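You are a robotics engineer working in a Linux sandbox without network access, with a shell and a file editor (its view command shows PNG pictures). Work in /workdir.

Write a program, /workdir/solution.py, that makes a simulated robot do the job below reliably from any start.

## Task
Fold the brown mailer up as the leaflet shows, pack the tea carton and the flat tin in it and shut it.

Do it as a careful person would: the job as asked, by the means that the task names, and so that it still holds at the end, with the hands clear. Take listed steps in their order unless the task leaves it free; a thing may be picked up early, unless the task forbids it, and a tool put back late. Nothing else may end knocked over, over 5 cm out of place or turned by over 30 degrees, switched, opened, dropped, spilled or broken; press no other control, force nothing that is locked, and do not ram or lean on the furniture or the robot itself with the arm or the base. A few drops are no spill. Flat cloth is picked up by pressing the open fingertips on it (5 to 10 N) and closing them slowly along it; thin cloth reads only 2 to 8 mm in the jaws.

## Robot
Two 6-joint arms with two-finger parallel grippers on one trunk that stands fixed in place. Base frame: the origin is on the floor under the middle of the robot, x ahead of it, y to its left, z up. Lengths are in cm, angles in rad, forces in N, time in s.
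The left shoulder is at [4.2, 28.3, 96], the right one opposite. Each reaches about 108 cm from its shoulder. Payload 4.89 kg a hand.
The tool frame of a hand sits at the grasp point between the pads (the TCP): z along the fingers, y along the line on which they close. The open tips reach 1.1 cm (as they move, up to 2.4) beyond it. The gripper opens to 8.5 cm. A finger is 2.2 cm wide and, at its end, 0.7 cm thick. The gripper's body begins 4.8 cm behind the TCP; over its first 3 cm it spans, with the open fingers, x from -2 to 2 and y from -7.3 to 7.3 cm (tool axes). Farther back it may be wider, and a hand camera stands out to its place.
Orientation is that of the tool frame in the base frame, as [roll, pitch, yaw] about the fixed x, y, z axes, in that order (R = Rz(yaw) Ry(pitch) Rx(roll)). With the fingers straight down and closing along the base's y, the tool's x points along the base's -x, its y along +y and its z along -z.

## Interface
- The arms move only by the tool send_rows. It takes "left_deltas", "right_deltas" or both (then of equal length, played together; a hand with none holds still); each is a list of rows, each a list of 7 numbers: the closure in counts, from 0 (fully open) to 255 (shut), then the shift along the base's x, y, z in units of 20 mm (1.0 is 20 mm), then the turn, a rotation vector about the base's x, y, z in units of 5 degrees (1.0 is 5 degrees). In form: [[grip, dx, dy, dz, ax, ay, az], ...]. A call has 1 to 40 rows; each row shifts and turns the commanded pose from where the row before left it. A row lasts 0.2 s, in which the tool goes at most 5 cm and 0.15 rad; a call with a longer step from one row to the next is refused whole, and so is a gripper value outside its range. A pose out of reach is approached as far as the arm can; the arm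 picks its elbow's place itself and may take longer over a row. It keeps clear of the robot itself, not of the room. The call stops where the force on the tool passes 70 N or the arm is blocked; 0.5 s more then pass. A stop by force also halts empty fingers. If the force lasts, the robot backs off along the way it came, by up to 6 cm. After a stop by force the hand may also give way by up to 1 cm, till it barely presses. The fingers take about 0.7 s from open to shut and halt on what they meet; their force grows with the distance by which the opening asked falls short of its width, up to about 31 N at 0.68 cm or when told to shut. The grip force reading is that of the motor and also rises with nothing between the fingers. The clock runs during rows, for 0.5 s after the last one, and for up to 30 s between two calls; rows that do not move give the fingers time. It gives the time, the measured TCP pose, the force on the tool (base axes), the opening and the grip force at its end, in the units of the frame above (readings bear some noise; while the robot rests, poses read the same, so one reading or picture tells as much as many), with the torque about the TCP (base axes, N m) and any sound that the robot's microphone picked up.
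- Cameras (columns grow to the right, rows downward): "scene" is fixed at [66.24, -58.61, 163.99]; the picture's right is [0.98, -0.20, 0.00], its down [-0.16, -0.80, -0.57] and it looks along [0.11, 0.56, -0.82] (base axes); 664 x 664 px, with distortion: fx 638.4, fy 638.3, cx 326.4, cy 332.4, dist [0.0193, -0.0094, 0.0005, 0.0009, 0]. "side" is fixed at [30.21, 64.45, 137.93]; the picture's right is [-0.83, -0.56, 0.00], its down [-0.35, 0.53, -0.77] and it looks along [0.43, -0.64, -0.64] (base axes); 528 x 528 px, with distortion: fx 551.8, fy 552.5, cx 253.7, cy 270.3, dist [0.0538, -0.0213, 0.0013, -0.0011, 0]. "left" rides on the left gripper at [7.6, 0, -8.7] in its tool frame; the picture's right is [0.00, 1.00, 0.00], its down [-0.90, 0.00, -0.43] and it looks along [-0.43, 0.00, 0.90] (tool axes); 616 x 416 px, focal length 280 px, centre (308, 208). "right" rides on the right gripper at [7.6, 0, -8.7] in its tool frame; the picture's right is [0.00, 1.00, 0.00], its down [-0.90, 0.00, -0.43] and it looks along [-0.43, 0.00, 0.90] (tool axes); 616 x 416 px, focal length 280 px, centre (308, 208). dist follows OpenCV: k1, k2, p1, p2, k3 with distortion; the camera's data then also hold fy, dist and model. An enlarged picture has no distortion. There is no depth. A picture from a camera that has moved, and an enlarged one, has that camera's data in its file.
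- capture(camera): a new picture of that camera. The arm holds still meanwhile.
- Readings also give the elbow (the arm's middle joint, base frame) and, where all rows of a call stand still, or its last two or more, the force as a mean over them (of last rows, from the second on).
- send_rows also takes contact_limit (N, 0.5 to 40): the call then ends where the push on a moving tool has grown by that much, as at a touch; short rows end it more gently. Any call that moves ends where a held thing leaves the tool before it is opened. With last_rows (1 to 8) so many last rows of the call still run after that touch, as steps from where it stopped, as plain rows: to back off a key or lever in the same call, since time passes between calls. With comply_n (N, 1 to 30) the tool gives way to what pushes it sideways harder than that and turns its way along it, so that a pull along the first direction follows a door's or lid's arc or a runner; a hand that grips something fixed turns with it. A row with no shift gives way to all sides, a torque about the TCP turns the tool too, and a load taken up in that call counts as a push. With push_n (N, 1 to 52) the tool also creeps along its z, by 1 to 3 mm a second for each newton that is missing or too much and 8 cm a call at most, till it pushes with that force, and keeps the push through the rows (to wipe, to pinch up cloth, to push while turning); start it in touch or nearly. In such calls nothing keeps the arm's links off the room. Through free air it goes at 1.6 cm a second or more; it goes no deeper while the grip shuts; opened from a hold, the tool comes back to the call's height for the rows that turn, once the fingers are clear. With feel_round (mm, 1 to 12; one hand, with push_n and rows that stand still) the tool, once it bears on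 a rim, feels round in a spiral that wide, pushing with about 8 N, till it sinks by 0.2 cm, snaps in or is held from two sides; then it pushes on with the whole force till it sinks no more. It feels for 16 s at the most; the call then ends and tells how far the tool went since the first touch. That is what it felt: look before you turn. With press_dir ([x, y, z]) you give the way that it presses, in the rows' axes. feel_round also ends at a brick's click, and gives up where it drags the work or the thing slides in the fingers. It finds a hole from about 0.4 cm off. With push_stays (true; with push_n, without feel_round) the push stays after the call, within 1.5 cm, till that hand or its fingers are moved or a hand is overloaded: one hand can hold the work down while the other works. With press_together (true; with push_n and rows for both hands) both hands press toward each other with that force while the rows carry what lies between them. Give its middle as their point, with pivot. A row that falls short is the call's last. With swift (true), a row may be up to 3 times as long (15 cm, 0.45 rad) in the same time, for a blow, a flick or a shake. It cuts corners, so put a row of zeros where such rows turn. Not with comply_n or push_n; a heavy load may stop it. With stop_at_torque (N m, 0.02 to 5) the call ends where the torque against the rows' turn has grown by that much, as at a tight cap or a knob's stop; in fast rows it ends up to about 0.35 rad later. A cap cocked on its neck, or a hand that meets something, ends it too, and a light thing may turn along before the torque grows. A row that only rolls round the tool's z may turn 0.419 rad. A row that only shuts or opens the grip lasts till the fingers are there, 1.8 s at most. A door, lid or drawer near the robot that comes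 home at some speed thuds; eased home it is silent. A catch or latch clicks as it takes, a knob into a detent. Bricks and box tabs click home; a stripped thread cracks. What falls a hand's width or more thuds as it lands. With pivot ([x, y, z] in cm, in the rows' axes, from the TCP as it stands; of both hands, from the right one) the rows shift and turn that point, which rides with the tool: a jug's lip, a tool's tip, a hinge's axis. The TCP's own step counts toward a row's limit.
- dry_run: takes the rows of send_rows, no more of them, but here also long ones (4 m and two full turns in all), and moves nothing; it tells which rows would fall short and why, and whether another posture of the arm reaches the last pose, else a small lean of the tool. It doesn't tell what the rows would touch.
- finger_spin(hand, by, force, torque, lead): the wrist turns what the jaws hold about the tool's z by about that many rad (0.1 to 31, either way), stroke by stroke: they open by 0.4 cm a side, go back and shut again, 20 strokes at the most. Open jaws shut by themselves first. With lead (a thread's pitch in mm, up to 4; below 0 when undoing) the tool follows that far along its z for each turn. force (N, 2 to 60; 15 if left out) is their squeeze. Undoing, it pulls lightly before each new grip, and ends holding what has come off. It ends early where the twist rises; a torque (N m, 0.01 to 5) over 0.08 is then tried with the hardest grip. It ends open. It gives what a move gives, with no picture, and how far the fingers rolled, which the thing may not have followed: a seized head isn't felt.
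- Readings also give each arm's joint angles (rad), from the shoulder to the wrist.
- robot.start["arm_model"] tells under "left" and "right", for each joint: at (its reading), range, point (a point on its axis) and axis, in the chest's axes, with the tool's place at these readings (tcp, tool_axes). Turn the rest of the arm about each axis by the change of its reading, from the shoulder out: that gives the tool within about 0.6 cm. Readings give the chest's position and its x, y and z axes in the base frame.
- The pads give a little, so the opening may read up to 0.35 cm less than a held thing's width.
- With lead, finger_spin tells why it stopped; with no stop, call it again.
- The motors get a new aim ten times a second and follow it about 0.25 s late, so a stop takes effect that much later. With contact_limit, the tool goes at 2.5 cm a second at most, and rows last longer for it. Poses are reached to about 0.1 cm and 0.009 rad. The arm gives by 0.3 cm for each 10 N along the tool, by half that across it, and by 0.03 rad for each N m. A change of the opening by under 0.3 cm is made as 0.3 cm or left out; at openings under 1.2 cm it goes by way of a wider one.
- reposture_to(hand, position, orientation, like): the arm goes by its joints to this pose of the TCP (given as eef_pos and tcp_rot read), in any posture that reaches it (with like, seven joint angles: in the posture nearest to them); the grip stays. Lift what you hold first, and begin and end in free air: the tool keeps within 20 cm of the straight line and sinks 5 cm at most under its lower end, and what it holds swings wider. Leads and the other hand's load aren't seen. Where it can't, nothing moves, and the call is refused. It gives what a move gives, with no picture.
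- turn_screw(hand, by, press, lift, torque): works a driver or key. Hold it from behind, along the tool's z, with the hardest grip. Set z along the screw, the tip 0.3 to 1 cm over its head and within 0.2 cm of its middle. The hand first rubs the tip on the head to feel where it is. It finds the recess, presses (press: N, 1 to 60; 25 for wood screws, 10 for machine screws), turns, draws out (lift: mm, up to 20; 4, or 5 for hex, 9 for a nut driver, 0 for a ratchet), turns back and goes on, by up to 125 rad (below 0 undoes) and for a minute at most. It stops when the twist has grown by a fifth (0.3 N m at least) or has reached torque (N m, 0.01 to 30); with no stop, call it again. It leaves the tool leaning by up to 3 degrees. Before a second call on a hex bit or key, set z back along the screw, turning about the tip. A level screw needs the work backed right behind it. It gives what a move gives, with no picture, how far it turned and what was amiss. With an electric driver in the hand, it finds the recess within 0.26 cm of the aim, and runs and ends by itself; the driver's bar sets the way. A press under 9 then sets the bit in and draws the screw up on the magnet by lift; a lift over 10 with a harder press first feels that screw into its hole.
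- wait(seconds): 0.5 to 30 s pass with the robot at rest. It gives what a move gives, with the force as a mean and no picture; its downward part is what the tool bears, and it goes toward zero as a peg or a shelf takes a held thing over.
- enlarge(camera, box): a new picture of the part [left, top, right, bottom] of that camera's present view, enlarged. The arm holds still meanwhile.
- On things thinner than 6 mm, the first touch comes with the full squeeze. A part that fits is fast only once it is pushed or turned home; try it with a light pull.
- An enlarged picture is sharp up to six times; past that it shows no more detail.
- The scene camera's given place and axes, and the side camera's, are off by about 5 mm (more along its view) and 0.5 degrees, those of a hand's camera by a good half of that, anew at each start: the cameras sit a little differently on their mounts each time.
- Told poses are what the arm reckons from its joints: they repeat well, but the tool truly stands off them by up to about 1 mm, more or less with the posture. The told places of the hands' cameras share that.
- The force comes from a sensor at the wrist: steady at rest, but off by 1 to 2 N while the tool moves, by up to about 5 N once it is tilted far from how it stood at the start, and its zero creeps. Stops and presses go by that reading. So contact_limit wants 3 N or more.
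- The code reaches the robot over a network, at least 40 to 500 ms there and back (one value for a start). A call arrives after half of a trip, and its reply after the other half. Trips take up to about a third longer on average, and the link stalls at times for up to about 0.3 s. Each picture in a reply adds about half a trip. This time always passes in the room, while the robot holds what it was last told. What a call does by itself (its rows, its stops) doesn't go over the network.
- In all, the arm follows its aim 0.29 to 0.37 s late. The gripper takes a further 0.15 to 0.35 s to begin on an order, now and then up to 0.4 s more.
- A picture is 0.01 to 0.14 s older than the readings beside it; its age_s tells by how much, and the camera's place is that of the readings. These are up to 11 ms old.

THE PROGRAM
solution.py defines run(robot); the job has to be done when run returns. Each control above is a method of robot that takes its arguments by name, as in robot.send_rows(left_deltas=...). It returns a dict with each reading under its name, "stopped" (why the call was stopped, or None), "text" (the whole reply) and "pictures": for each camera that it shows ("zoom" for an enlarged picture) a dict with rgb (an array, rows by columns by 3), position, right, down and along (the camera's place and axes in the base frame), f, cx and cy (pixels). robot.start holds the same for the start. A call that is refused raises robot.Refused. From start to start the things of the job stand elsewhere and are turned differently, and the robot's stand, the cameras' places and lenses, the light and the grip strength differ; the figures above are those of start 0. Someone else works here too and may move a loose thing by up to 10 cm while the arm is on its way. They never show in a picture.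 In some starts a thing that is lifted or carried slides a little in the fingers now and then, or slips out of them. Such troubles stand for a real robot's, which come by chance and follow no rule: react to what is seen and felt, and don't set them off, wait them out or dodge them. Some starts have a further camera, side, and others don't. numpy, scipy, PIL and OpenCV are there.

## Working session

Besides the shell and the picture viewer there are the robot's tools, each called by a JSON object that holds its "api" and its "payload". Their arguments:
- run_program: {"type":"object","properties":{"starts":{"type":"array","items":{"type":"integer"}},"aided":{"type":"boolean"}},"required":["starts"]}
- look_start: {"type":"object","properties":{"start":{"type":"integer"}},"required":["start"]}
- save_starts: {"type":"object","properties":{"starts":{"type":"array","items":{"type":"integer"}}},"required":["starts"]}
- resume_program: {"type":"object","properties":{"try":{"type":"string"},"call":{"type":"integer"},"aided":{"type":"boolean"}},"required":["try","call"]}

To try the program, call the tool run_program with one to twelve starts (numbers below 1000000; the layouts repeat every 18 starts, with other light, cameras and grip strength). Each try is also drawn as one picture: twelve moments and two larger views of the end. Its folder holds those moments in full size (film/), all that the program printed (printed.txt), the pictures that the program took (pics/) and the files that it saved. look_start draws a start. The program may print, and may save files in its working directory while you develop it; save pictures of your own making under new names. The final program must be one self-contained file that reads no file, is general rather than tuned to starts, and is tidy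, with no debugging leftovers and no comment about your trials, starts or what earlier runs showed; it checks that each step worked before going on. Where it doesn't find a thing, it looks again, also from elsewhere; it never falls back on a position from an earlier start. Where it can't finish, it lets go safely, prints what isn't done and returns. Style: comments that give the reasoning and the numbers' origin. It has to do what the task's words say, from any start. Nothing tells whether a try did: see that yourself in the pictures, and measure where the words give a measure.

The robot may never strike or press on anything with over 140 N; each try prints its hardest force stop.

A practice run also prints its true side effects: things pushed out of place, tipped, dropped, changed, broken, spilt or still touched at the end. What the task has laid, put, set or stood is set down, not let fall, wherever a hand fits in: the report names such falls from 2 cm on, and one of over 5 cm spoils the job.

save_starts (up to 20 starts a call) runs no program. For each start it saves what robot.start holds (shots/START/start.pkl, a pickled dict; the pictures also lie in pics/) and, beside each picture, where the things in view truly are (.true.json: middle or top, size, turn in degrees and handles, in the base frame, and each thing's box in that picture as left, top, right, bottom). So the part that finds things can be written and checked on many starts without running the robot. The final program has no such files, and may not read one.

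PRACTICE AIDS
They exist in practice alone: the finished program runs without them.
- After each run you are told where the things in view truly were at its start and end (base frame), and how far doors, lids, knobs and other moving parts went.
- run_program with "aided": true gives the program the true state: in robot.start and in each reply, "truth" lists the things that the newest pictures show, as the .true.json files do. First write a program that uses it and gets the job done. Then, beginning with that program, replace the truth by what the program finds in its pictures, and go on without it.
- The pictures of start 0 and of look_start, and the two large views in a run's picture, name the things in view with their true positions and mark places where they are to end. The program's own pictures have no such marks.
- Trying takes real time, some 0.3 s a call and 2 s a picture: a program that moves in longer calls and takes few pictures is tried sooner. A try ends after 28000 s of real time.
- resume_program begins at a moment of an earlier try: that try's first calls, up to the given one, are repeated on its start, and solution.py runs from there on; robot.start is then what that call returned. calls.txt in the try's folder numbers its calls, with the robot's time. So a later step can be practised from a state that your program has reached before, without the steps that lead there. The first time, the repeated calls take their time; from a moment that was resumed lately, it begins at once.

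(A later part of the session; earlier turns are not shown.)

{"api": "run_program", "payload": {"starts": [0], "aided": true}}

```text
start 0: the program ran to its end; ended at 5 s after 8 calls; force stops 0; side effects: none; picture: runs/002_start0/film.png
truly, at the start (base frame, cm): brown mailer middle [70.8, -8.4, 74.1], turned -118.0 degrees; tea carton middle [76.5, 32.1, 75.0], turned 114.0 degrees; brown mailer inside top [71.2, -8.6, 74.3], turned -118.0 degrees; flat tin middle [72.8, -36.4, 74.9], turned -150.0 degrees; brown mailer right inner wall middle [61.9, -25.4, 74.1], turned to 0.0 degrees (shut 90.0, open 0.0); brown mailer right wall top middle [63.5, -22.4, 74.1], turned to 0.0 degrees (shut 90.0, open 0.0); brown mailer right outer wall middle [65.1, -19.3, 74.1], turned to -0.0 degrees (shut 90.0, open 0.0); brown mailer right front ear middle [58.0, -14.4, 74.1], turned to -0.0 degrees (shut 90.0, open 0.0); brown mailer left front ear middle [68.4, 5.5, 74.1], turned to -0.0 degrees (shut 90.0, open 0.0); brown mailer right back ear middle [73.2, -22.3, 74.1], turned to 0.0 degrees (shut 90.0, open 0.0); brown mailer left inner wall middle [79.7, 8.6, 74.1], turned to 0.0 degrees (shut 90.0, open 0.0); brown mailer left wall top middle [78.1, 5.5, 74.1], turned to 0.0 degrees (shut 90.0, open 0.0); brown mailer left outer wall middle [76.5, 2.4, 74.1], turned to -0.0 degrees (shut 90.0, open 0.0); brown mailer front wall middle [63.1, -4.4, 74.1], turned to 0.0 degrees (shut 90.0, open 0.0); brown mailer right lid wing middle [81.4, -25.5, 74.1], turned to 0.0 degrees (shut 90.0, open 0.0); brown mailer back wall middle [78.5, -12.4, 74.1], turned to -0.0 degrees (shut 90.0, open 0.0)
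truly, at the end (base frame, cm): brown mailer middle [70.8, -8.4, 74.1], turned -118.0 degrees; tea carton middle [76.5, 32.1, 75.0], turned 114.0 degrees; brown mailer inside top [71.2, -8.6, 74.3], turned -118.0 degrees; flat tin middle [72.8, -36.4, 74.9], turned -150.0 degrees; brown mailer right inner wall middle [61.9, -25.4, 74.1], turned to 0.0 degrees (shut 90.0, open 0.0); brown mailer right wall top middle [63.5, -22.4, 74.1], turned to 0.0 degrees (shut 90.0, open 0.0); brown mailer left front ear middle [68.4, 5.5, 74.1], turned to -0.0 degrees (shut 90.0, open 0.0); brown mailer right outer wall middle [65.1, -19.3, 74.1], turned to -0.0 degrees (shut 90.0, open 0.0); brown mailer right front ear middle [58.0, -14.4, 74.1], turned to -0.0 degrees (shut 90.0, open 0.0); brown mailer front wall middle [63.1, -4.4, 74.1], turned to 0.0 degrees (shut 90.0, open 0.0); brown mailer left wall top middle [78.1, 5.5, 74.1], turned to 0.0 degrees (shut 90.0, open 0.0); brown mailer left outer wall middle [76.5, 2.4, 74.1], turned to -0.0 degrees (shut 90.0, open 0.0); brown mailer left inner wall middle [79.7, 8.6, 74.1], turned to 0.0 degrees (shut 90.0, open 0.0); brown mailer right back ear middle [73.2, -22.3, 74.1], turned to 0.0 degrees (shut 90.0, open 0.0); brown mailer left back ear middle [83.6, -2.5, 74.1], turned to 0.0 degrees (shut 90.0, open 0.0); brown mailer right lid wing middle [81.4, -25.5, 74.1], turned to 0.0 degrees (shut 90.0, open 0.0)
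truly, parts that move: brown mailer right inner wall turns from 90 (shut) to 0 (open) degrees: 0 at the start, 0 to 0 on the way, 0 at the end; brown mailer right wall top turns from 90 (shut) to 0 (open) degrees: 0 at the start, 0 to 0 on the way, 0 at the end; brown mailer right outer wall turns from 90 (shut) to 0 (open) degrees: -0 at the start, -0 to -0 on the way, -0 at the end; brown mailer right front ear turns from 90 (shut) to 0 (open) degrees: -0 at the start, -0 to -0 on the way, -0 at the end; brown mailer left front ear turns from 90 (shut) to 0 (open) degrees: -0 at the start, -0 to -0 on the way, -0 at the end; brown mailer right back ear turns from 90 (shut) to 0 (open) degrees: 0 at the start, 0 to 0 on the way, 0 at the end; brown mailer left inner wall turns from 90 (shut) to 0 (open) degrees: 0 at the start, 0 to 0 on the way, 0 at the end; brown mailer left wall top turns from 90 (shut) to 0 (open) degrees: 0 at the start, 0 to 0 on the way, 0 at the end
0, 'foot_top_z': [74.0, 75.9]}, {'name': 'brown mailer right inner wall', 'centre': [61.9, -25.4, 74.1], 'handles': [[60.9, -27.5, 74.1]], 'moves': 'turns', 'axis': [-0.89, 0.46, 0.0], 'pivot': [63.4, -22.6, 74.1], 'now': 0.0, 'shut_open': [90.0, 0.0]}, {'name': 'brown mailer right wall top', 'centre': [63.5, -22.4, 74.1], 'moves': 'turns', 'axis': [-0.89, 0.46, 0.0], 'pivot': [63.7, -22.0, 74.1], 'now': 0.0, 'shut_open': [90.0, 0.0]}, {'name': 'brown mailer left front ear', 'centre': [68.4, 5.5, 74.1], 'handles': [[69.6, 7.0, 74.1]], 'moves': 'turns', 'axis': [0.89, -0.46, 0.0], 'pivot': [67.1, 3.4, 74.1], 'now': -0.0, 'shut_open': [90.0, 0.0]}, {'name': 'brown mailer right outer wall', 'centre': [65.1, -19.3, 74.1], 'moves': 'turns', 'axis': [-0.89, 0.46, 0.0], 'pivot': [66.6, -16.5, 74.1], 'now':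 -0.0, 'shut_open': [90.0, 0.0]}, {'name': 'brown mailer right front ear', 'centre': [58.0, -14.4, 74.1], 'handles': [[57.5, -16.2, 74.1]], 'moves': 'turns', 'axis': [-0.89, 0.46, 0.0], 'pivot': [59.0, -12.1, 74.1], 'now': -0.0, 'shut_open': [90.0, 0.0]}, {'name': 'brown mailer front wall', 'centre': [63.1, -4.4, 74.1], 'moves': 'turns', 'axis': [0.46, 0.89, 0.0], 'pivot': [65.9, -5.8, 74.1], 'now': 0.0, 'shut_open': [90.0, 0.0]}, {'name': 'brown mailer left wall top', 'centre': [78.1, 5.5, 74.1], 'moves': 'turns', 'axis': [0.89, -0.46, 0.0], 'pivot': [77.9, 5.2, 74.1], 'now': 0.0, 'shut_open': [90.0, 0.0]}, {'name': 'brown mailer left outer wall', 'centre': [76.5, 2.4, 74.1], 'moves': 'turns', 'axis': [0.89, -0.46, 0.0], 'pivot': [75.0, -0.4, 74.1], 'now': -0.0, 'shut_open': [90.0, 0.0]}, {'name': 'brown mailer left inner wall', 'centre': [79.7, 8.6, 74.1], 'handles': [[80.8, 10.6, 74.1]], 'moves': 'turns', 'axis': [0.89, -0.46, 0.0], 'pivot': [78.3, 5.8, 74.1], 'now': 0.0, 'shut_open': [90.0, 0.0]}, {'name': 'brown mailer right back ear', 'centre': [73.2, -22.3, 74.1], 'handles': [[72.0, -23.8, 74.1]], 'moves': 'turns', 'axis': [-0.89, 0.46, 0.0], 'pivot': [74.5, -20.2, 74.1], 'now': 0.0, 'shut_open': [90.0, 0.0]}, {'name': 'brown mailer left back ear', 'centre': [83.6, -2.5, 74.1], 'handles': [[84.1, -0.6, 74.1]], 'moves': 'turns', 'axis': [0.89, -0.46, 0.0], 'pivot': [82.6, -4.7, 74.1], 'now': 0.0, 'shut_open': [90.0, 0.0]}, {'name': 'brown mailer right lid wing', 'centre': [81.4, -25.5, 74.1], 'handles': [[81.3, -28.0, 74.1]], 'moves': 'turns', 'axis': [-0.89, 0.46, 0.0], 'pivot': [82.3, -23.4, 74.1], 'now': 0.0, 'shut_open': [90.0, 0.0]}], 'pictures': {}}
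```

```bash
cd /workdir; ls -R runs | head -50; cut -c1-400 runs/002_start0/printed.txt | head -80; cat runs/002_start0/calls.txt
```

```text
runs:
002_start0

runs/002_start0:
calls.txt
film
film.png
pics
printed.txt
solution.py

runs/002_start0/film:
00_0s.png
01_0s.png
02_0s.png
03_5s.png
04_5s.png
05_5s.png
06_5s.png
07_5s.png
08_5s.png
09_5s.png
10_5s.png
11_5s.png

runs/002_start0/pics:
000_left.json
000_left.png
000_right.json
000_right.png
000_scene.json
000_scene.png
000_side.json
000_side.png
001_zoom.json
001_zoom.png
002_zoom.json
002_zoom.png
003_zoom.json
003_zoom.png
004_zoom.json
004_zoom.png
005_zoom.json
005_zoom.png
006_zoom.json
006_zoom.png
stopped None
clock 0.0
left_eef_pos [60.54, 21.16, 102.29]
left_tcp_rot [3.142, 0.0, -3.14]
left_force [0.0, 0.0, 0.0]
left_ft_torque [0.0, 0.0, 0.0]
left_width 8.51
left_finger_force 0.0
left_joint angles [0.134, 0.218, 0.0, 1.637, 1.855, 1.571, 0.134]
left_elbow [15.0, 40.1, 137.5]
right_eef_pos [51.89, -32.59, 99.91]
right_tcp_rot [3.141, 0.002, 3.14]
right_force [0.0, 0.0, 0.0]
right_ft_torque [0.0, 0.0, 0.0]
right_width 8.51
right_finger_force 0.1
right_joint angles [-0.089, -0.038, 0.0, 1.984, 1.946, 1.571, -0.086]
right_elbow [4.5, -41.2, 138.48]
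chest position [0.02, -0.0, 96.01]
chest axes [[1.0, 0.0004, 0.0], [-0.0004, 1.0, 0.0], [0.0, 0.0, 1.0]]
truth [{'name': 'brown mailer', 'centre': [70.8, -8.4, 74.1], 'size': [18.1, 11.1, 0.3], 'yaw': -118.0, 'tilt': 0, 'foot_top_z': [74.0, 74.3]}, {'name': 'tea carton', 'centre': [76.5, 32.1, 75.0], 'size': [10.0, 5.4, 2.0], 'yaw': 114.0, 'tilt': 0, 'foot_top_z': [74.0, 76.0]}, {'name': 'brown mailer inside', 'top': [71.2, -8.6, 74.3], 'size': [13.7, 8.4], 'yaw': -118.0}, {'name': 'flat tin', 'centr
2.02 times; it has an f, cx and cy of its own
dict_keys(['stopped', 'text', '2.02 times; it has an f, cx and cy of its own', 'truth', 'pictures'])
{'position': array([ 66.24, -58.61, 163.99]), 'right': array([ 0.9802, -0.1982,  0.    ]), 'down': array([-0.1623, -0.8025, -0.5742]), 'along': array([ 0.1138,  0.5628, -0.8187]), 'f': 1287.4, 'cx': -20.1, 'cy': 487.4, 'age_s': 0.043, 'rgb': (664, 664, 3)}
clock: 4.8
left_eef_pos: [60.48, 13.11, 102.31]
left_tcp_rot: [3.14, 0.0, -3.14]
left_force: [0.0, 0.2, -0.4]
left_ft_torque: [-0.06, 0.01, 0.03]
left_width: 8.51
left_finger_force: 0.0
left_joint angles: [0.269, 0.295, 0.0, 1.538, 1.831, 1.573, 0.271]
left_elbow: [17.69, 38.0, 136.69]
right_eef_pos: [51.88, -32.61, 99.91]
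right_tcp_rot: [3.141, 0.0, 3.14]
right_force: [0.3, 0.1, 0.1]
right_ft_torque: [-0.01, 0.04, 0.0]
right_width: 8.51
right_finger_force: 0.0
right_joint angles: [-0.089, -0.038, 0.0, 1.984, 1.946, 1.571, -0.087]
right_elbow: [4.4, -41.19, 138.51]
left joints allow a turn about the tool's z of: [3.316, -2.793]
right joints allow a turn about the tool's z of: [3.142, -2.967]
chest position: [0.02, -0.0, 96.01]
chest axes: [[1.0, 0.0, 0.0], [0.0, 1.0, 0.0], [0.0, 0.0, 1.0]]
dict_keys(['stopped', 'text', 'clock', 'left_eef_pos', 'left_tcp_rot', 'left_force', 'left_ft_torque', 'left_width', 'left_finger_force', 'left_joint angles', 'left_elbow', 'right_eef_pos', 'right_tcp_rot', 'right_force', 'right_ft_torque', 'right_width', 'right_finger_force', 'right_joint angles', 'right_elbow', "left joints allow a turn about the tool's z of", "right joints allow a turn about th
[{'name': 'brown mailer', 'centre': [70.8, -8.4, 74.1], 'size': [18.1, 11.1, 0.3], 'yaw': -118.0, 'tilt': 0, 'foot_top_z': [74.0, 74.3]}, {'name': 'tea carton', 'centre': [76.5, 32.1, 75.0], 'size': [10.0, 5.4, 2.0], 'yaw': 114.0, 'tilt': 0, 'foot_top_z': [74.0, 76.0]}, {'name': 'brown mailer inside', 'top': [71.2, -8.6, 74.3], 'size': [13.7, 8.4], 'yaw': -118.0}, {'name': 'flat tin', 'centre': [7
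{'stopped': None, 'text': 'every row is in reach', 'every row is in reach': '', 'truth': [{'name': 'brown mailer', 'centre': [70.8, -8.4, 74.1], 'size': [18.1, 11.1, 0.3], 'yaw': -118.0, 'tilt': 0, 'foot_top_z': [74.0, 74.3]}, {'name': 'tea carton', 'centre': [76.5, 32.1, 75.0], 'size': [10.0, 5.4, 2.0], 'yaw': 114.0, 'tilt': 0, 'foot_top_z': [74.0, 76.0]}, {'name': 'brown mailer inside', 'top': [
1 0.2 s enlarge
2 0.7 s enlarge
3 1.3 s enlarge
4 1.8 s enlarge
5 2.3 s enlarge
6 2.8 s enlarge
7 4.8 s send_rows
8 5.2 s dry_run
```

View /workdir/runs/002_start0/pics/001_zoom.png

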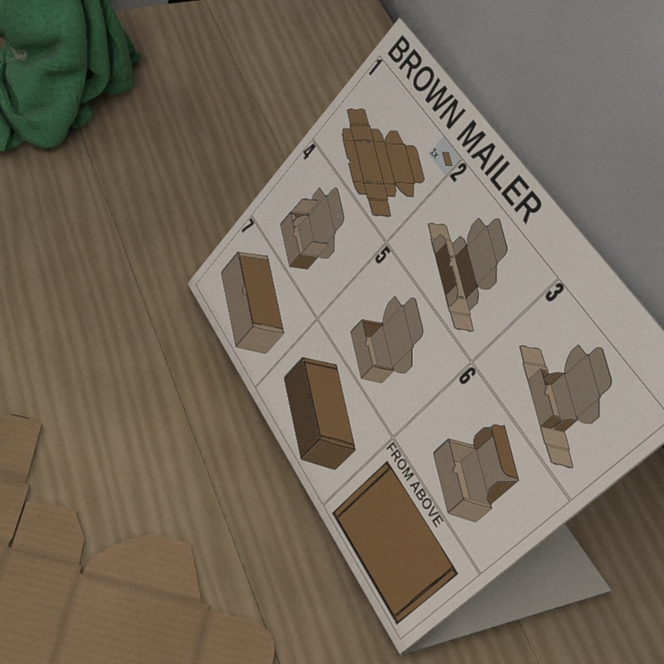

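View /workdir/runs/002_start0/pics/006_zoom.png

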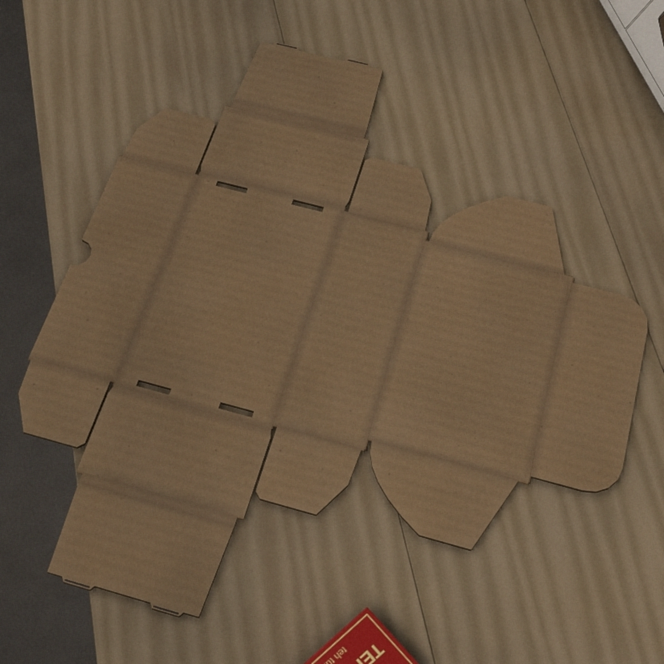

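View /workdir/runs/002_start0/film.png

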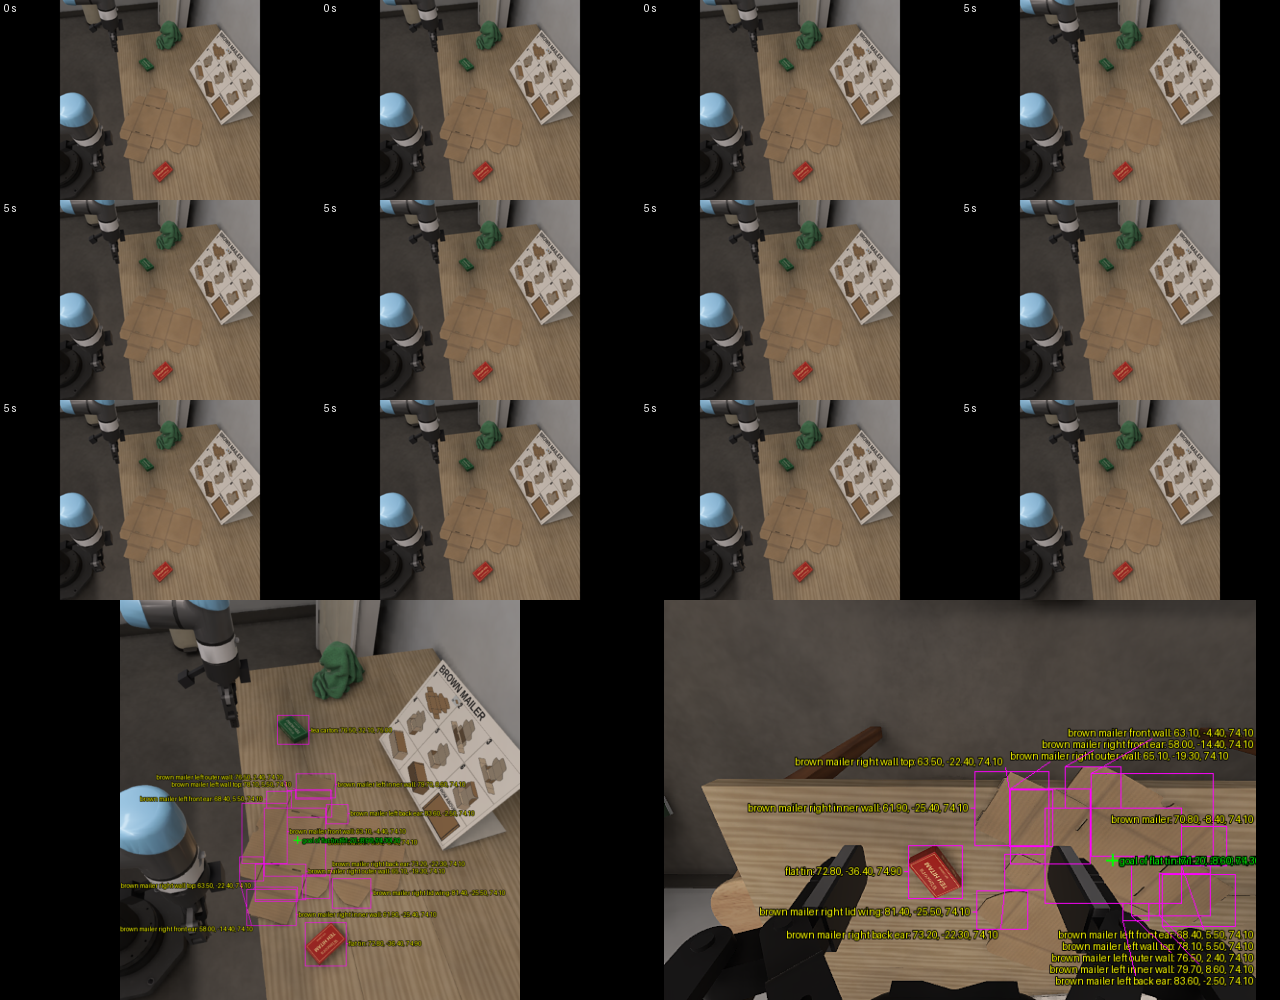

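```bash
cd /workdir; cat > solution.py <<'E'
import numpy as np
from PIL import Image
def run(robot):
    # leaflet tiles
    for (l,t) in [(480,120),(520,170),(560,240),(440,170),(480,210),(520,270),(420,200),(450,250),(490,310)]:
        r=robot.enlarge(camera='scene',box=[l,t,l+104,t+104])
    # blank tiles
    for l in (190,285,380):
        for t in (280,370,455):
            r=robot.enlarge(camera='scene',box=[l,t,l+105,t+105])
E
```

```text
(no output)
```

{"api": "run_program", "payload": {"starts": [0]}}

```text
start 0: the program ran to its end; ended at 9 s after 18 calls; force stops 0; side effects: none; picture: runs/003_start0/film.png
truly, at the start (base frame, cm): brown mailer middle [70.8, -8.4, 74.1], turned -118.0 degrees; tea carton middle [76.5, 32.1, 75.0], turned 114.0 degrees; brown mailer inside top [71.2, -8.6, 74.3], turned -118.0 degrees; flat tin middle [72.8, -36.4, 74.9], turned -150.0 degrees; brown mailer right inner wall middle [61.9, -25.4, 74.1], turned to 0.0 degrees (shut 90.0, open 0.0); brown mailer right wall top middle [63.5, -22.4, 74.1], turned to 0.0 degrees (shut 90.0, open 0.0); brown mailer right outer wall middle [65.1, -19.3, 74.1], turned to -0.0 degrees (shut 90.0, open 0.0); brown mailer right front ear middle [58.0, -14.4, 74.1], turned to -0.0 degrees (shut 90.0, open 0.0); brown mailer left front ear middle [68.4, 5.5, 74.1], turned to -0.0 degrees (shut 90.0, open 0.0); brown mailer right back ear middle [73.2, -22.3, 74.1], turned to 0.0 degrees (shut 90.0, open 0.0); brown mailer left inner wall middle [79.7, 8.6, 74.1], turned to 0.0 degrees (shut 90.0, open 0.0); brown mailer left wall top middle [78.1, 5.5, 74.1], turned to 0.0 degrees (shut 90.0, open 0.0); brown mailer left outer wall middle [76.5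, 2.4, 74.1], turned to -0.0 degrees (shut 90.0, open 0.0); brown mailer front wall middle [63.1, -4.4, 74.1], turned to 0.0 degrees (shut 90.0, open 0.0); brown mailer right lid wing middle [81.4, -25.5, 74.1], turned to 0.0 degrees (shut 90.0, open 0.0); brown mailer back wall middle [78.5, -12.4, 74.1], turned to -0.0 degrees (shut 90.0, open 0.0)
truly, at the end (base frame, cm): brown mailer middle [70.8, -8.4, 74.1], turned -118.0 degrees; tea carton middle [76.5, 32.1, 75.0], turned 114.0 degrees; brown mailer inside top [71.2, -8.6, 74.3], turned -118.0 degrees; flat tin middle [72.8, -36.4, 74.9], turned -150.0 degrees; brown mailer right inner wall middle [61.9, -25.4, 74.1], turned to 0.0 degrees (shut 90.0, open 0.0); brown mailer right wall top middle [63.5, -22.4, 74.1], turned to 0.0 degrees (shut 90.0, open 0.0); brown mailer right outer wall middle [65.1, -19.3, 74.1], turned to -0.0 degrees (shut 90.0, open 0.0); brown mailer right front ear middle [58.0, -14.4, 74.1], turned to -0.0 degrees (shut 90.0, open 0.0); brown mailer left front ear middle [68.4, 5.5, 74.1], turned to -0.0 degrees (shut 90.0, open 0.0); brown mailer right back ear middle [73.2, -22.3, 74.1], turned to 0.0 degrees (shut 90.0, open 0.0); brown mailer left inner wall middle [79.7, 8.6, 74.1], turned to 0.0 degrees (shut 90.0, open 0.0); brown mailer left wall top middle [78.1, 5.5, 74.1], turned to 0.0 degrees (shut 90.0, open 0.0); brown mailer left outer wall middle [76.5, 2.4, 74.1], turned to -0.0 degrees (shut 90.0, open 0.0); brown mailer front wall middle [63.1, -4.4, 74.1], turned to 0.0 degrees (shut 90.0, open 0.0); brown mailer right lid wing middle [81.4, -25.5, 74.1], turned to 0.0 degrees (shut 90.0, open 0.0); brown mailer back wall middle [78.5, -12.4, 74.1], turned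 to -0.0 degrees (shut 90.0, open 0.0)
truly, parts that move: brown mailer right inner wall turns from 90 (shut) to 0 (open) degrees: 0 at the start, 0 to 0 on the way, 0 at the end; brown mailer right wall top turns from 90 (shut) to 0 (open) degrees: 0 at the start, 0 to 0 on the way, 0 at the end; brown mailer right outer wall turns from 90 (shut) to 0 (open) degrees: -0 at the start, -0 to -0 on the way, -0 at the end; brown mailer right front ear turns from 90 (shut) to 0 (open) degrees: -0 at the start, -0 to -0 on the way, -0 at the end; brown mailer left front ear turns from 90 (shut) to 0 (open) degrees: -0 at the start, -0 to -0 on the way, -0 at the end; brown mailer right back ear turns from 90 (shut) to 0 (open) degrees: 0 at the start, 0 to 0 on the way, 0 at the end; brown mailer left inner wall turns from 90 (shut) to 0 (open) degrees: 0 at the start, 0 to 0 on the way, 0 at the end; brown mailer left wall top turns from 90 (shut) to 0 (open) degrees: 0 at the start, 0 to 0 on the way, 0 at the end
```

```bash
cd /workdir; mkdir -p dev; cat > dev/util.py <<'E'
import json,glob,numpy as np,cv2
from PIL import Image
def load(png):
    c=json.load(open(png[:-4]+'.json')); c['rgb']=np.array(Image.open(png).convert('RGB'))
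    for k in('position','right','down','along'): c[k]=np.array(c[k],float)
    return c
def proj(c,P):
    d=np.asarray(P,float)-c['position']
    z=d@c['along']; x=d@c['right']/z; y=d@c['down']/z
    if 'dist' in c:
        k1,k2,p1,p2,k3=c['dist']; r=x*x+y*y; g=1+k1*r+k2*r*r+k3*r**3
        x,y=x*g+2*p1*x*y+p2*(r+2*x*x), y*g+p1*(r+2*y*y)+2*p2*x*y
    return np.stack([c['f']*x+c['cx'],c.get('fy',c['f'])*y+c['cy']],-1)
def rect(cs,O,U,V,w,h,res):
    u,v=np.meshgrid(np.arange(w)*res,np.arange(h)*res)
    P=np.asarray(O)+u[...,None]*np.asarray(U)+v[...,None]*np.asarray(V)
    out=np.zeros((h,w,3),np.uint8); best=np.zeros((h,w))
    for c in cs:
        q=proj(c,P).astype(np.float32); H,W=c['rgb'].shape[:2]
        m=np.minimum(np.minimum(q[...,0],W-1-q[...,0]),np.minimum(q[...,1],H-1-q[...,1]))
        im=cv2.remap(c['rgb'],q[...,0]-.5,q[...,1]-.5,cv2.INTER_LINEAR)
        s=m>best; out[s]=im[s]; best[s]=m[s]
    return out
E
python3 - <<'E'
import sys; sys.path.insert(0,'/workdir/dev')
from util import *
fs=sorted(glob.glob('/workdir/runs/003_start0/pics/*zoom.png'))
cs=[load(f) for f in fs]
# leaflet mosaic: virtual camera
c0=load('/workdir/runs/002_start0/pics/001_zoom.png')
def ray(c,u,v): 
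    d=c['along']+c['right']*(u-c['cx'])/c['f']+c['down']*(v-c['cy'])/c['f']; return d
# bottom corners on the table
def hit(c,u,v,z):
    d=ray(c,u,v); return c['position']+d*(z-c['position'][2])/d[2]
A=hit(c0,188,287,74.2);B=hit(c0,400,653,74.2); print(A,B,np.linalg.norm(A-B))
U=(B-A)/np.linalg.norm(B-A)
d=ray(c0,400,18); t=((A-c0['position'])@U)/(d@U); T=c0['position']+t*d; print(T,np.linalg.norm(T-A))
V=(A-T)/np.linalg.norm(A-T)
im=rect(cs[:9],T,U,V,1680,1300,0.025)
Image.fromarray(np.clip(im*1.3,0,255).astype(np.uint8)).save('/workdir/pics/leaflet.png')
a=np.radians(-27.6); X=np.array([np.cos(a),np.sin(a),0]);Y=np.array([-np.sin(a),np.cos(a),0])
O=np.array([70.8,-8.4,74.3])
im=rect(cs[9:],O-14*X+24*Y,X,-Y,1500,1600,0.03)
Image.fromarray(np.clip(im*1.5,0,255).astype(np.uint8)).save('/workdir/pics/blank.png')
E
```

```text
[102.86756679  22.11417404  74.2       ] [107.76481824 -18.88400753  74.2       ] 41.289635064781685
[117.65347     23.88035691 100.42206026] 30.155244653784624
```

View /workdir/pics/leaflet.png

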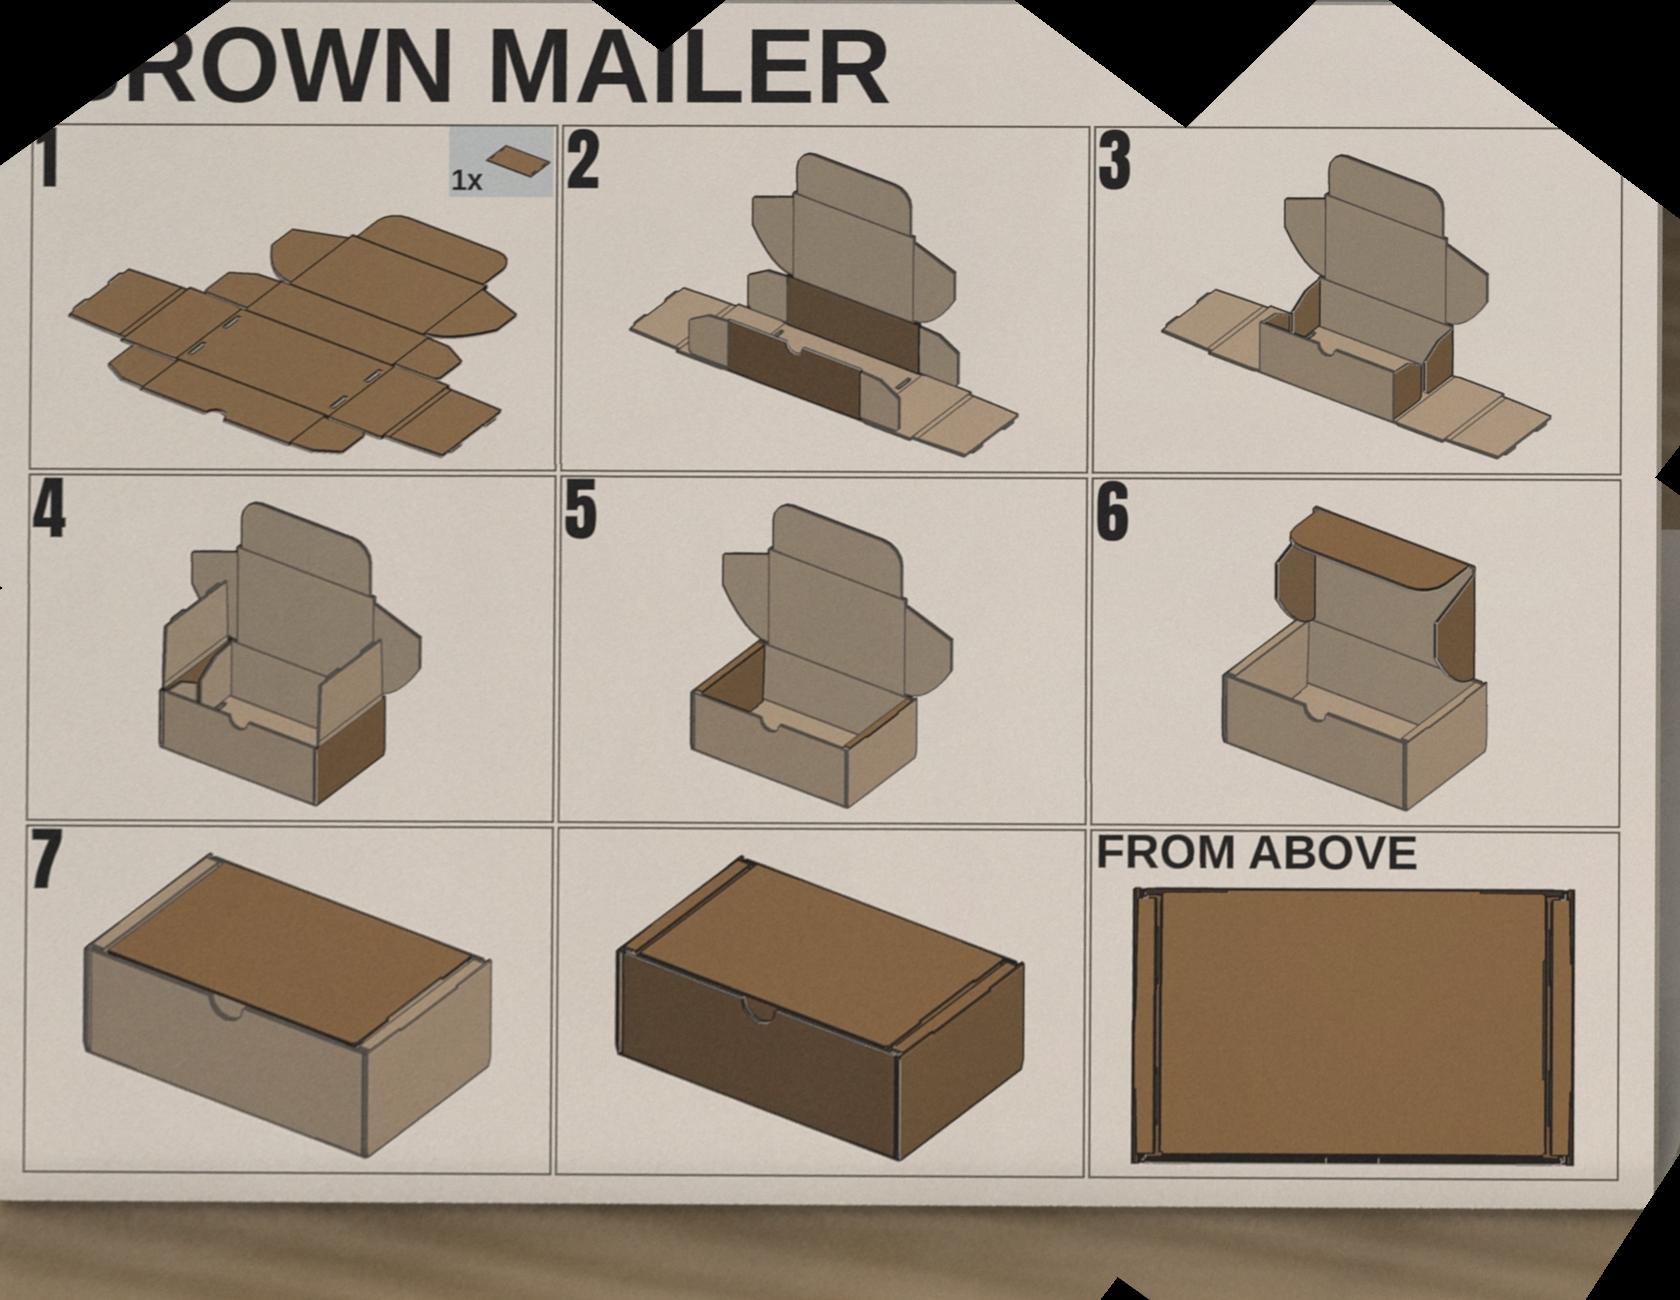

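View /workdir/pics/blank.png

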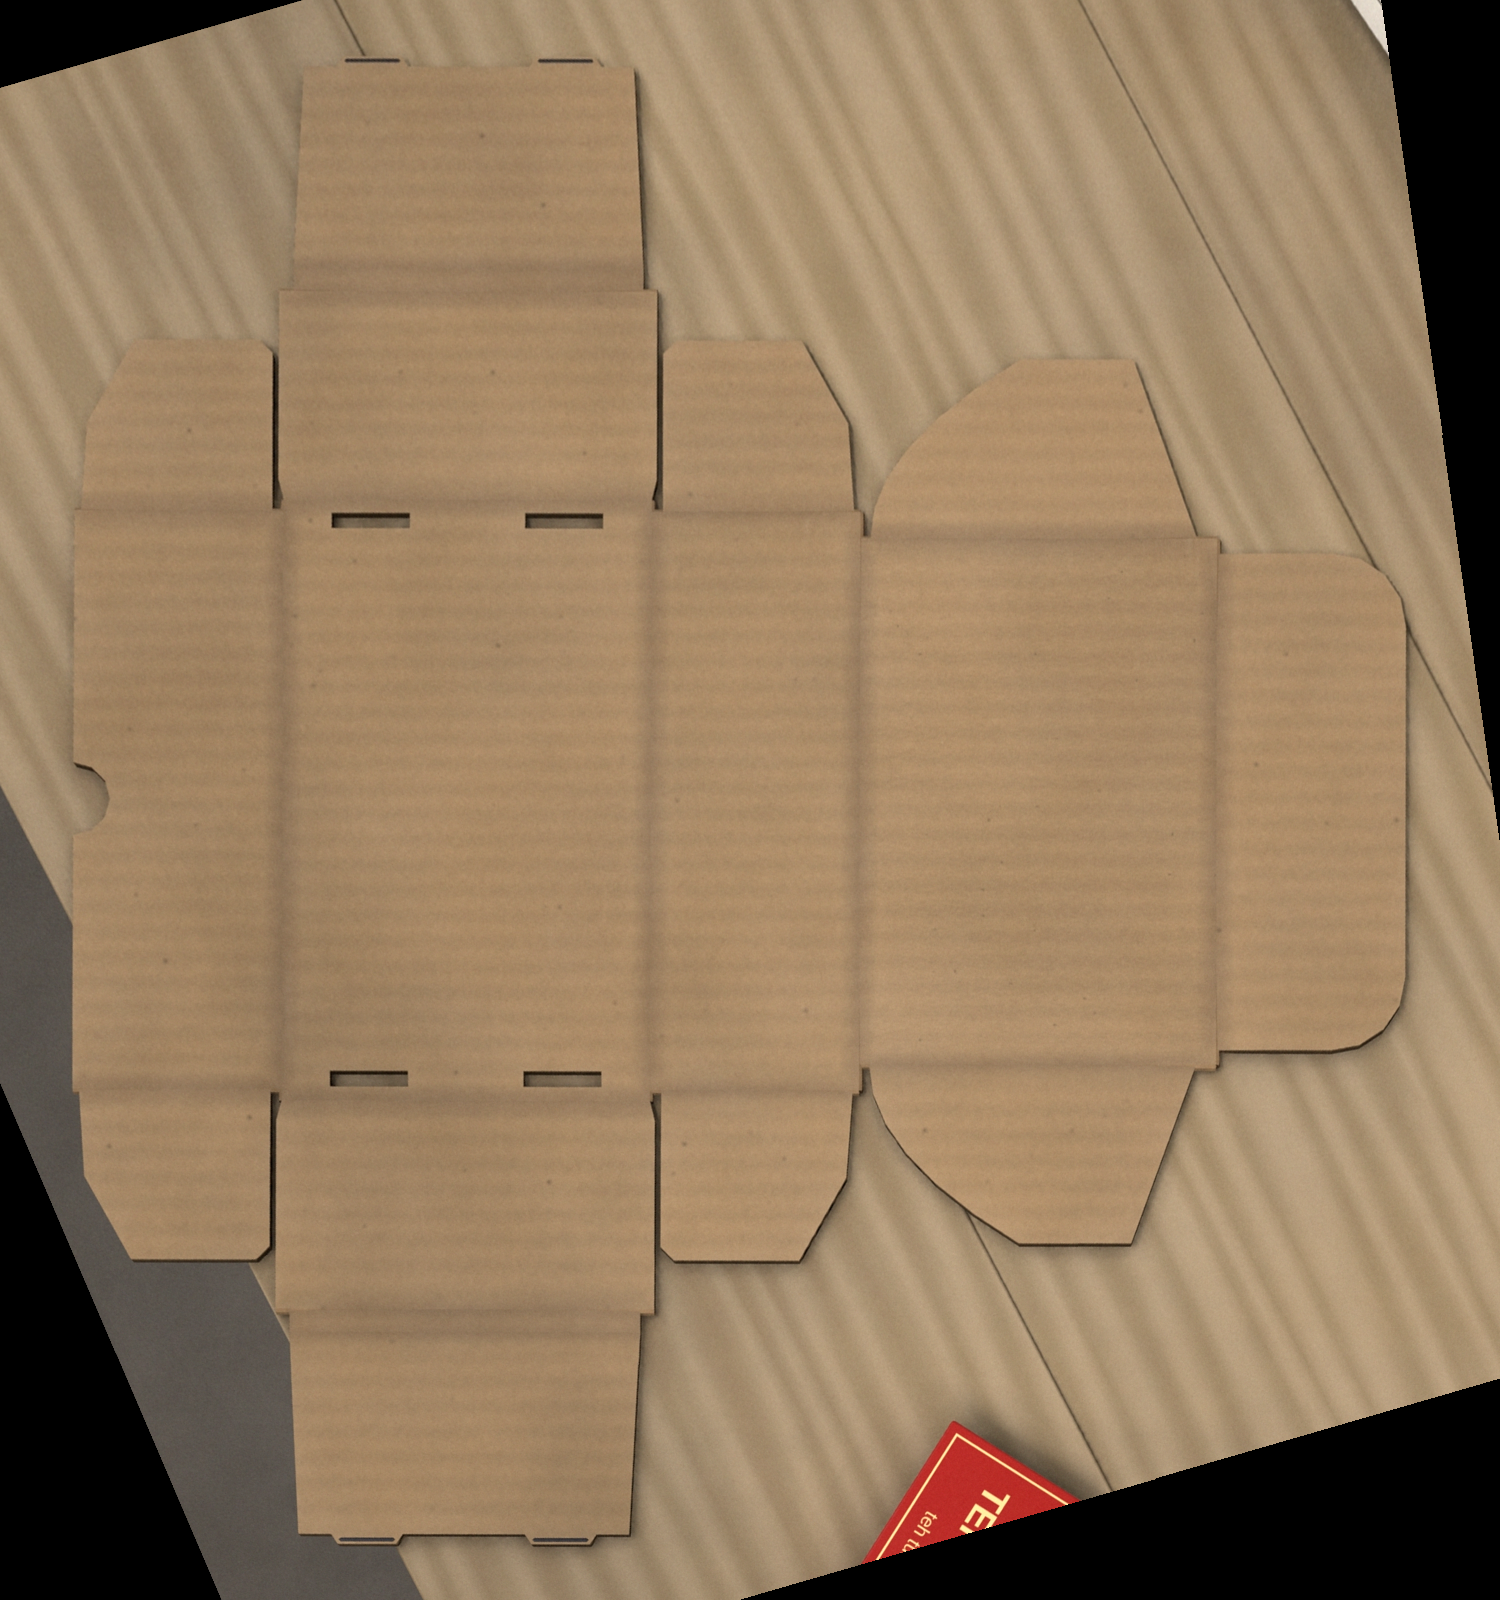

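```bash
cd /workdir; python3 - <<'E'
import json,glob,pickle,numpy as np,collections
acc=collections.defaultdict(list)
for s in range(18):
    th={}
    for f in glob.glob(f'shots/{s}/pics/*.true.json'):
        for t in json.load(open(f))['things']: th[t['name']]=t
    m=th['brown mailer']; O=np.array(m['centre'])
    a=np.array(th['brown mailer left outer wall']['pivot'])-np.array(th['brown mailer right outer wall']['pivot']) if 'brown mailer left outer wall' in th and 'brown mailer right outer wall' in th else None
    if a is None: continue
    Y=a/np.linalg.norm(a); X=np.cross(Y,[0,0,1]); R=np.array([X,Y,[0,0,1]])
    for n,t in th.items():
        if 'pivot' in t: acc[n].append(np.r_[R@(t['pivot']-O),R@(t['centre']-O),R@(t['handles'][0]-O) if 'handles' in t else [0,0,0],t['shut_open']])
        else: acc[n].append(np.zeros(1))
np.set_printoptions(precision=2,suppress=True,linewidth=200)
for n,v in acc.items(): print(n,len(v),np.mean(v,0))
E
python3 -c "
import mujoco; print(mujoco.__version__)
import os
for g in ['egl','osmesa']:
    os.system(f'MUJOCO_GL={g} python3 -c \"import mujoco; m=mujoco.MjModel.from_xml_string(\\\"<mujoco/>\\\"); r=mujoco.Renderer(m); print(1)\" 2>&1 | tail -1')
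"
python3 - <<'E'
import sys; sys.path.insert(0,'/workdir/dev')
from util import *
W=Image.new('RGB',(6*300,3*450))
for s in range(18):
    c=load(f'/workdir/shots/{s}/pics/000_scene.png')
    im=rect([c],[15,75,74],[1,0,0],[0,-1,0],300,450,1/3)
    for x in range(20,115,10): im[:,(x-15)*3]=im[:,(x-15)*3]//2+np.uint8([0,0,127])
    im[225]=255
    W.paste(Image.fromarray(im),((s%6)*300,(s//6)*450))
W.save('/workdir/pics/tops.png')
E
```

```text
brown mailer 10 [0.]
tea carton 10 [0.]
brown mailer inside 10 [0.]
flat tin 10 [0.]
brown mailer right inner wall 9 [  0.03 -16.06   0.     0.01 -19.15   0.     0.03 -21.48   0.    90.     0.  ]
brown mailer right wall top 10 [  0.01 -15.37   0.     0.01 -15.74   0.     0.     0.     0.    90.     0.  ]
brown mailer right outer wall 10 [ -0.01  -9.09   0.     0.01 -12.25   0.     0.     0.     0.    90.     0.  ]
brown mailer right front ear 6 [ -8.79  -8.76   0.    -8.58 -11.21   0.    -8.17 -13.11   0.    90.     0.  ]
brown mailer left front ear 7 [-8.8   8.73  0.   -8.59 11.21  0.   -8.2  13.1   0.   90.    0.  ]
brown mailer right back ear 9 [  8.75  -8.73   0.     8.54 -11.17   0.     8.18 -13.06   0.    90.     0.  ]
brown mailer left inner wall 10 [-0.03 16.07  0.   -0.03 19.17  0.   -0.04 21.49  0.   90.    0.  ]
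brown mailer left wall top 10 [-0.03 15.38  0.   -0.03 15.74  0.    0.    0.    0.   90.    0.  ]
brown mailer left outer wall 10 [-0.01  9.09  0.   -0.02 12.25  0.    0.    0.    0.   90.    0.  ]
brown mailer front wall 3 [-5.56  0.03  0.   -8.7  -0.01  0.    0.    0.    0.   90.    0.  ]
brown mailer right lid wing 6 [ 17.08  -7.93   0.    17.27 -10.22   0.    18.35 -12.51   0.    90.     0.  ]
brown mailer back wall 8 [ 5.51  0.02  0.    8.72  0.02  0.    0.    0.    0.   90.    0.  ]
brown mailer lid 6 [11.84  0.02  0.   17.23  0.02  0.    0.    0.    0.   90.    0.  ]
brown mailer tuck flap 5 [22.6   0.04  0.   25.4   0.02  0.   27.4   0.04  0.   90.    0.  ]
mailer leaflet 1 [0.]
brown mailer left lid wing 5 [17.09  7.98  0.   17.25 10.27  0.   18.34 12.55  0.   90.    0.  ]
brown mailer left back ear 5 [ 8.75  8.72  0.    8.54 11.18  0.    8.15 13.1   0.   90.    0.  ]
3.10.0sh: line 1: mujoco/: No such file or directory
sh: line 1: mujoco/: No such file or directory
```

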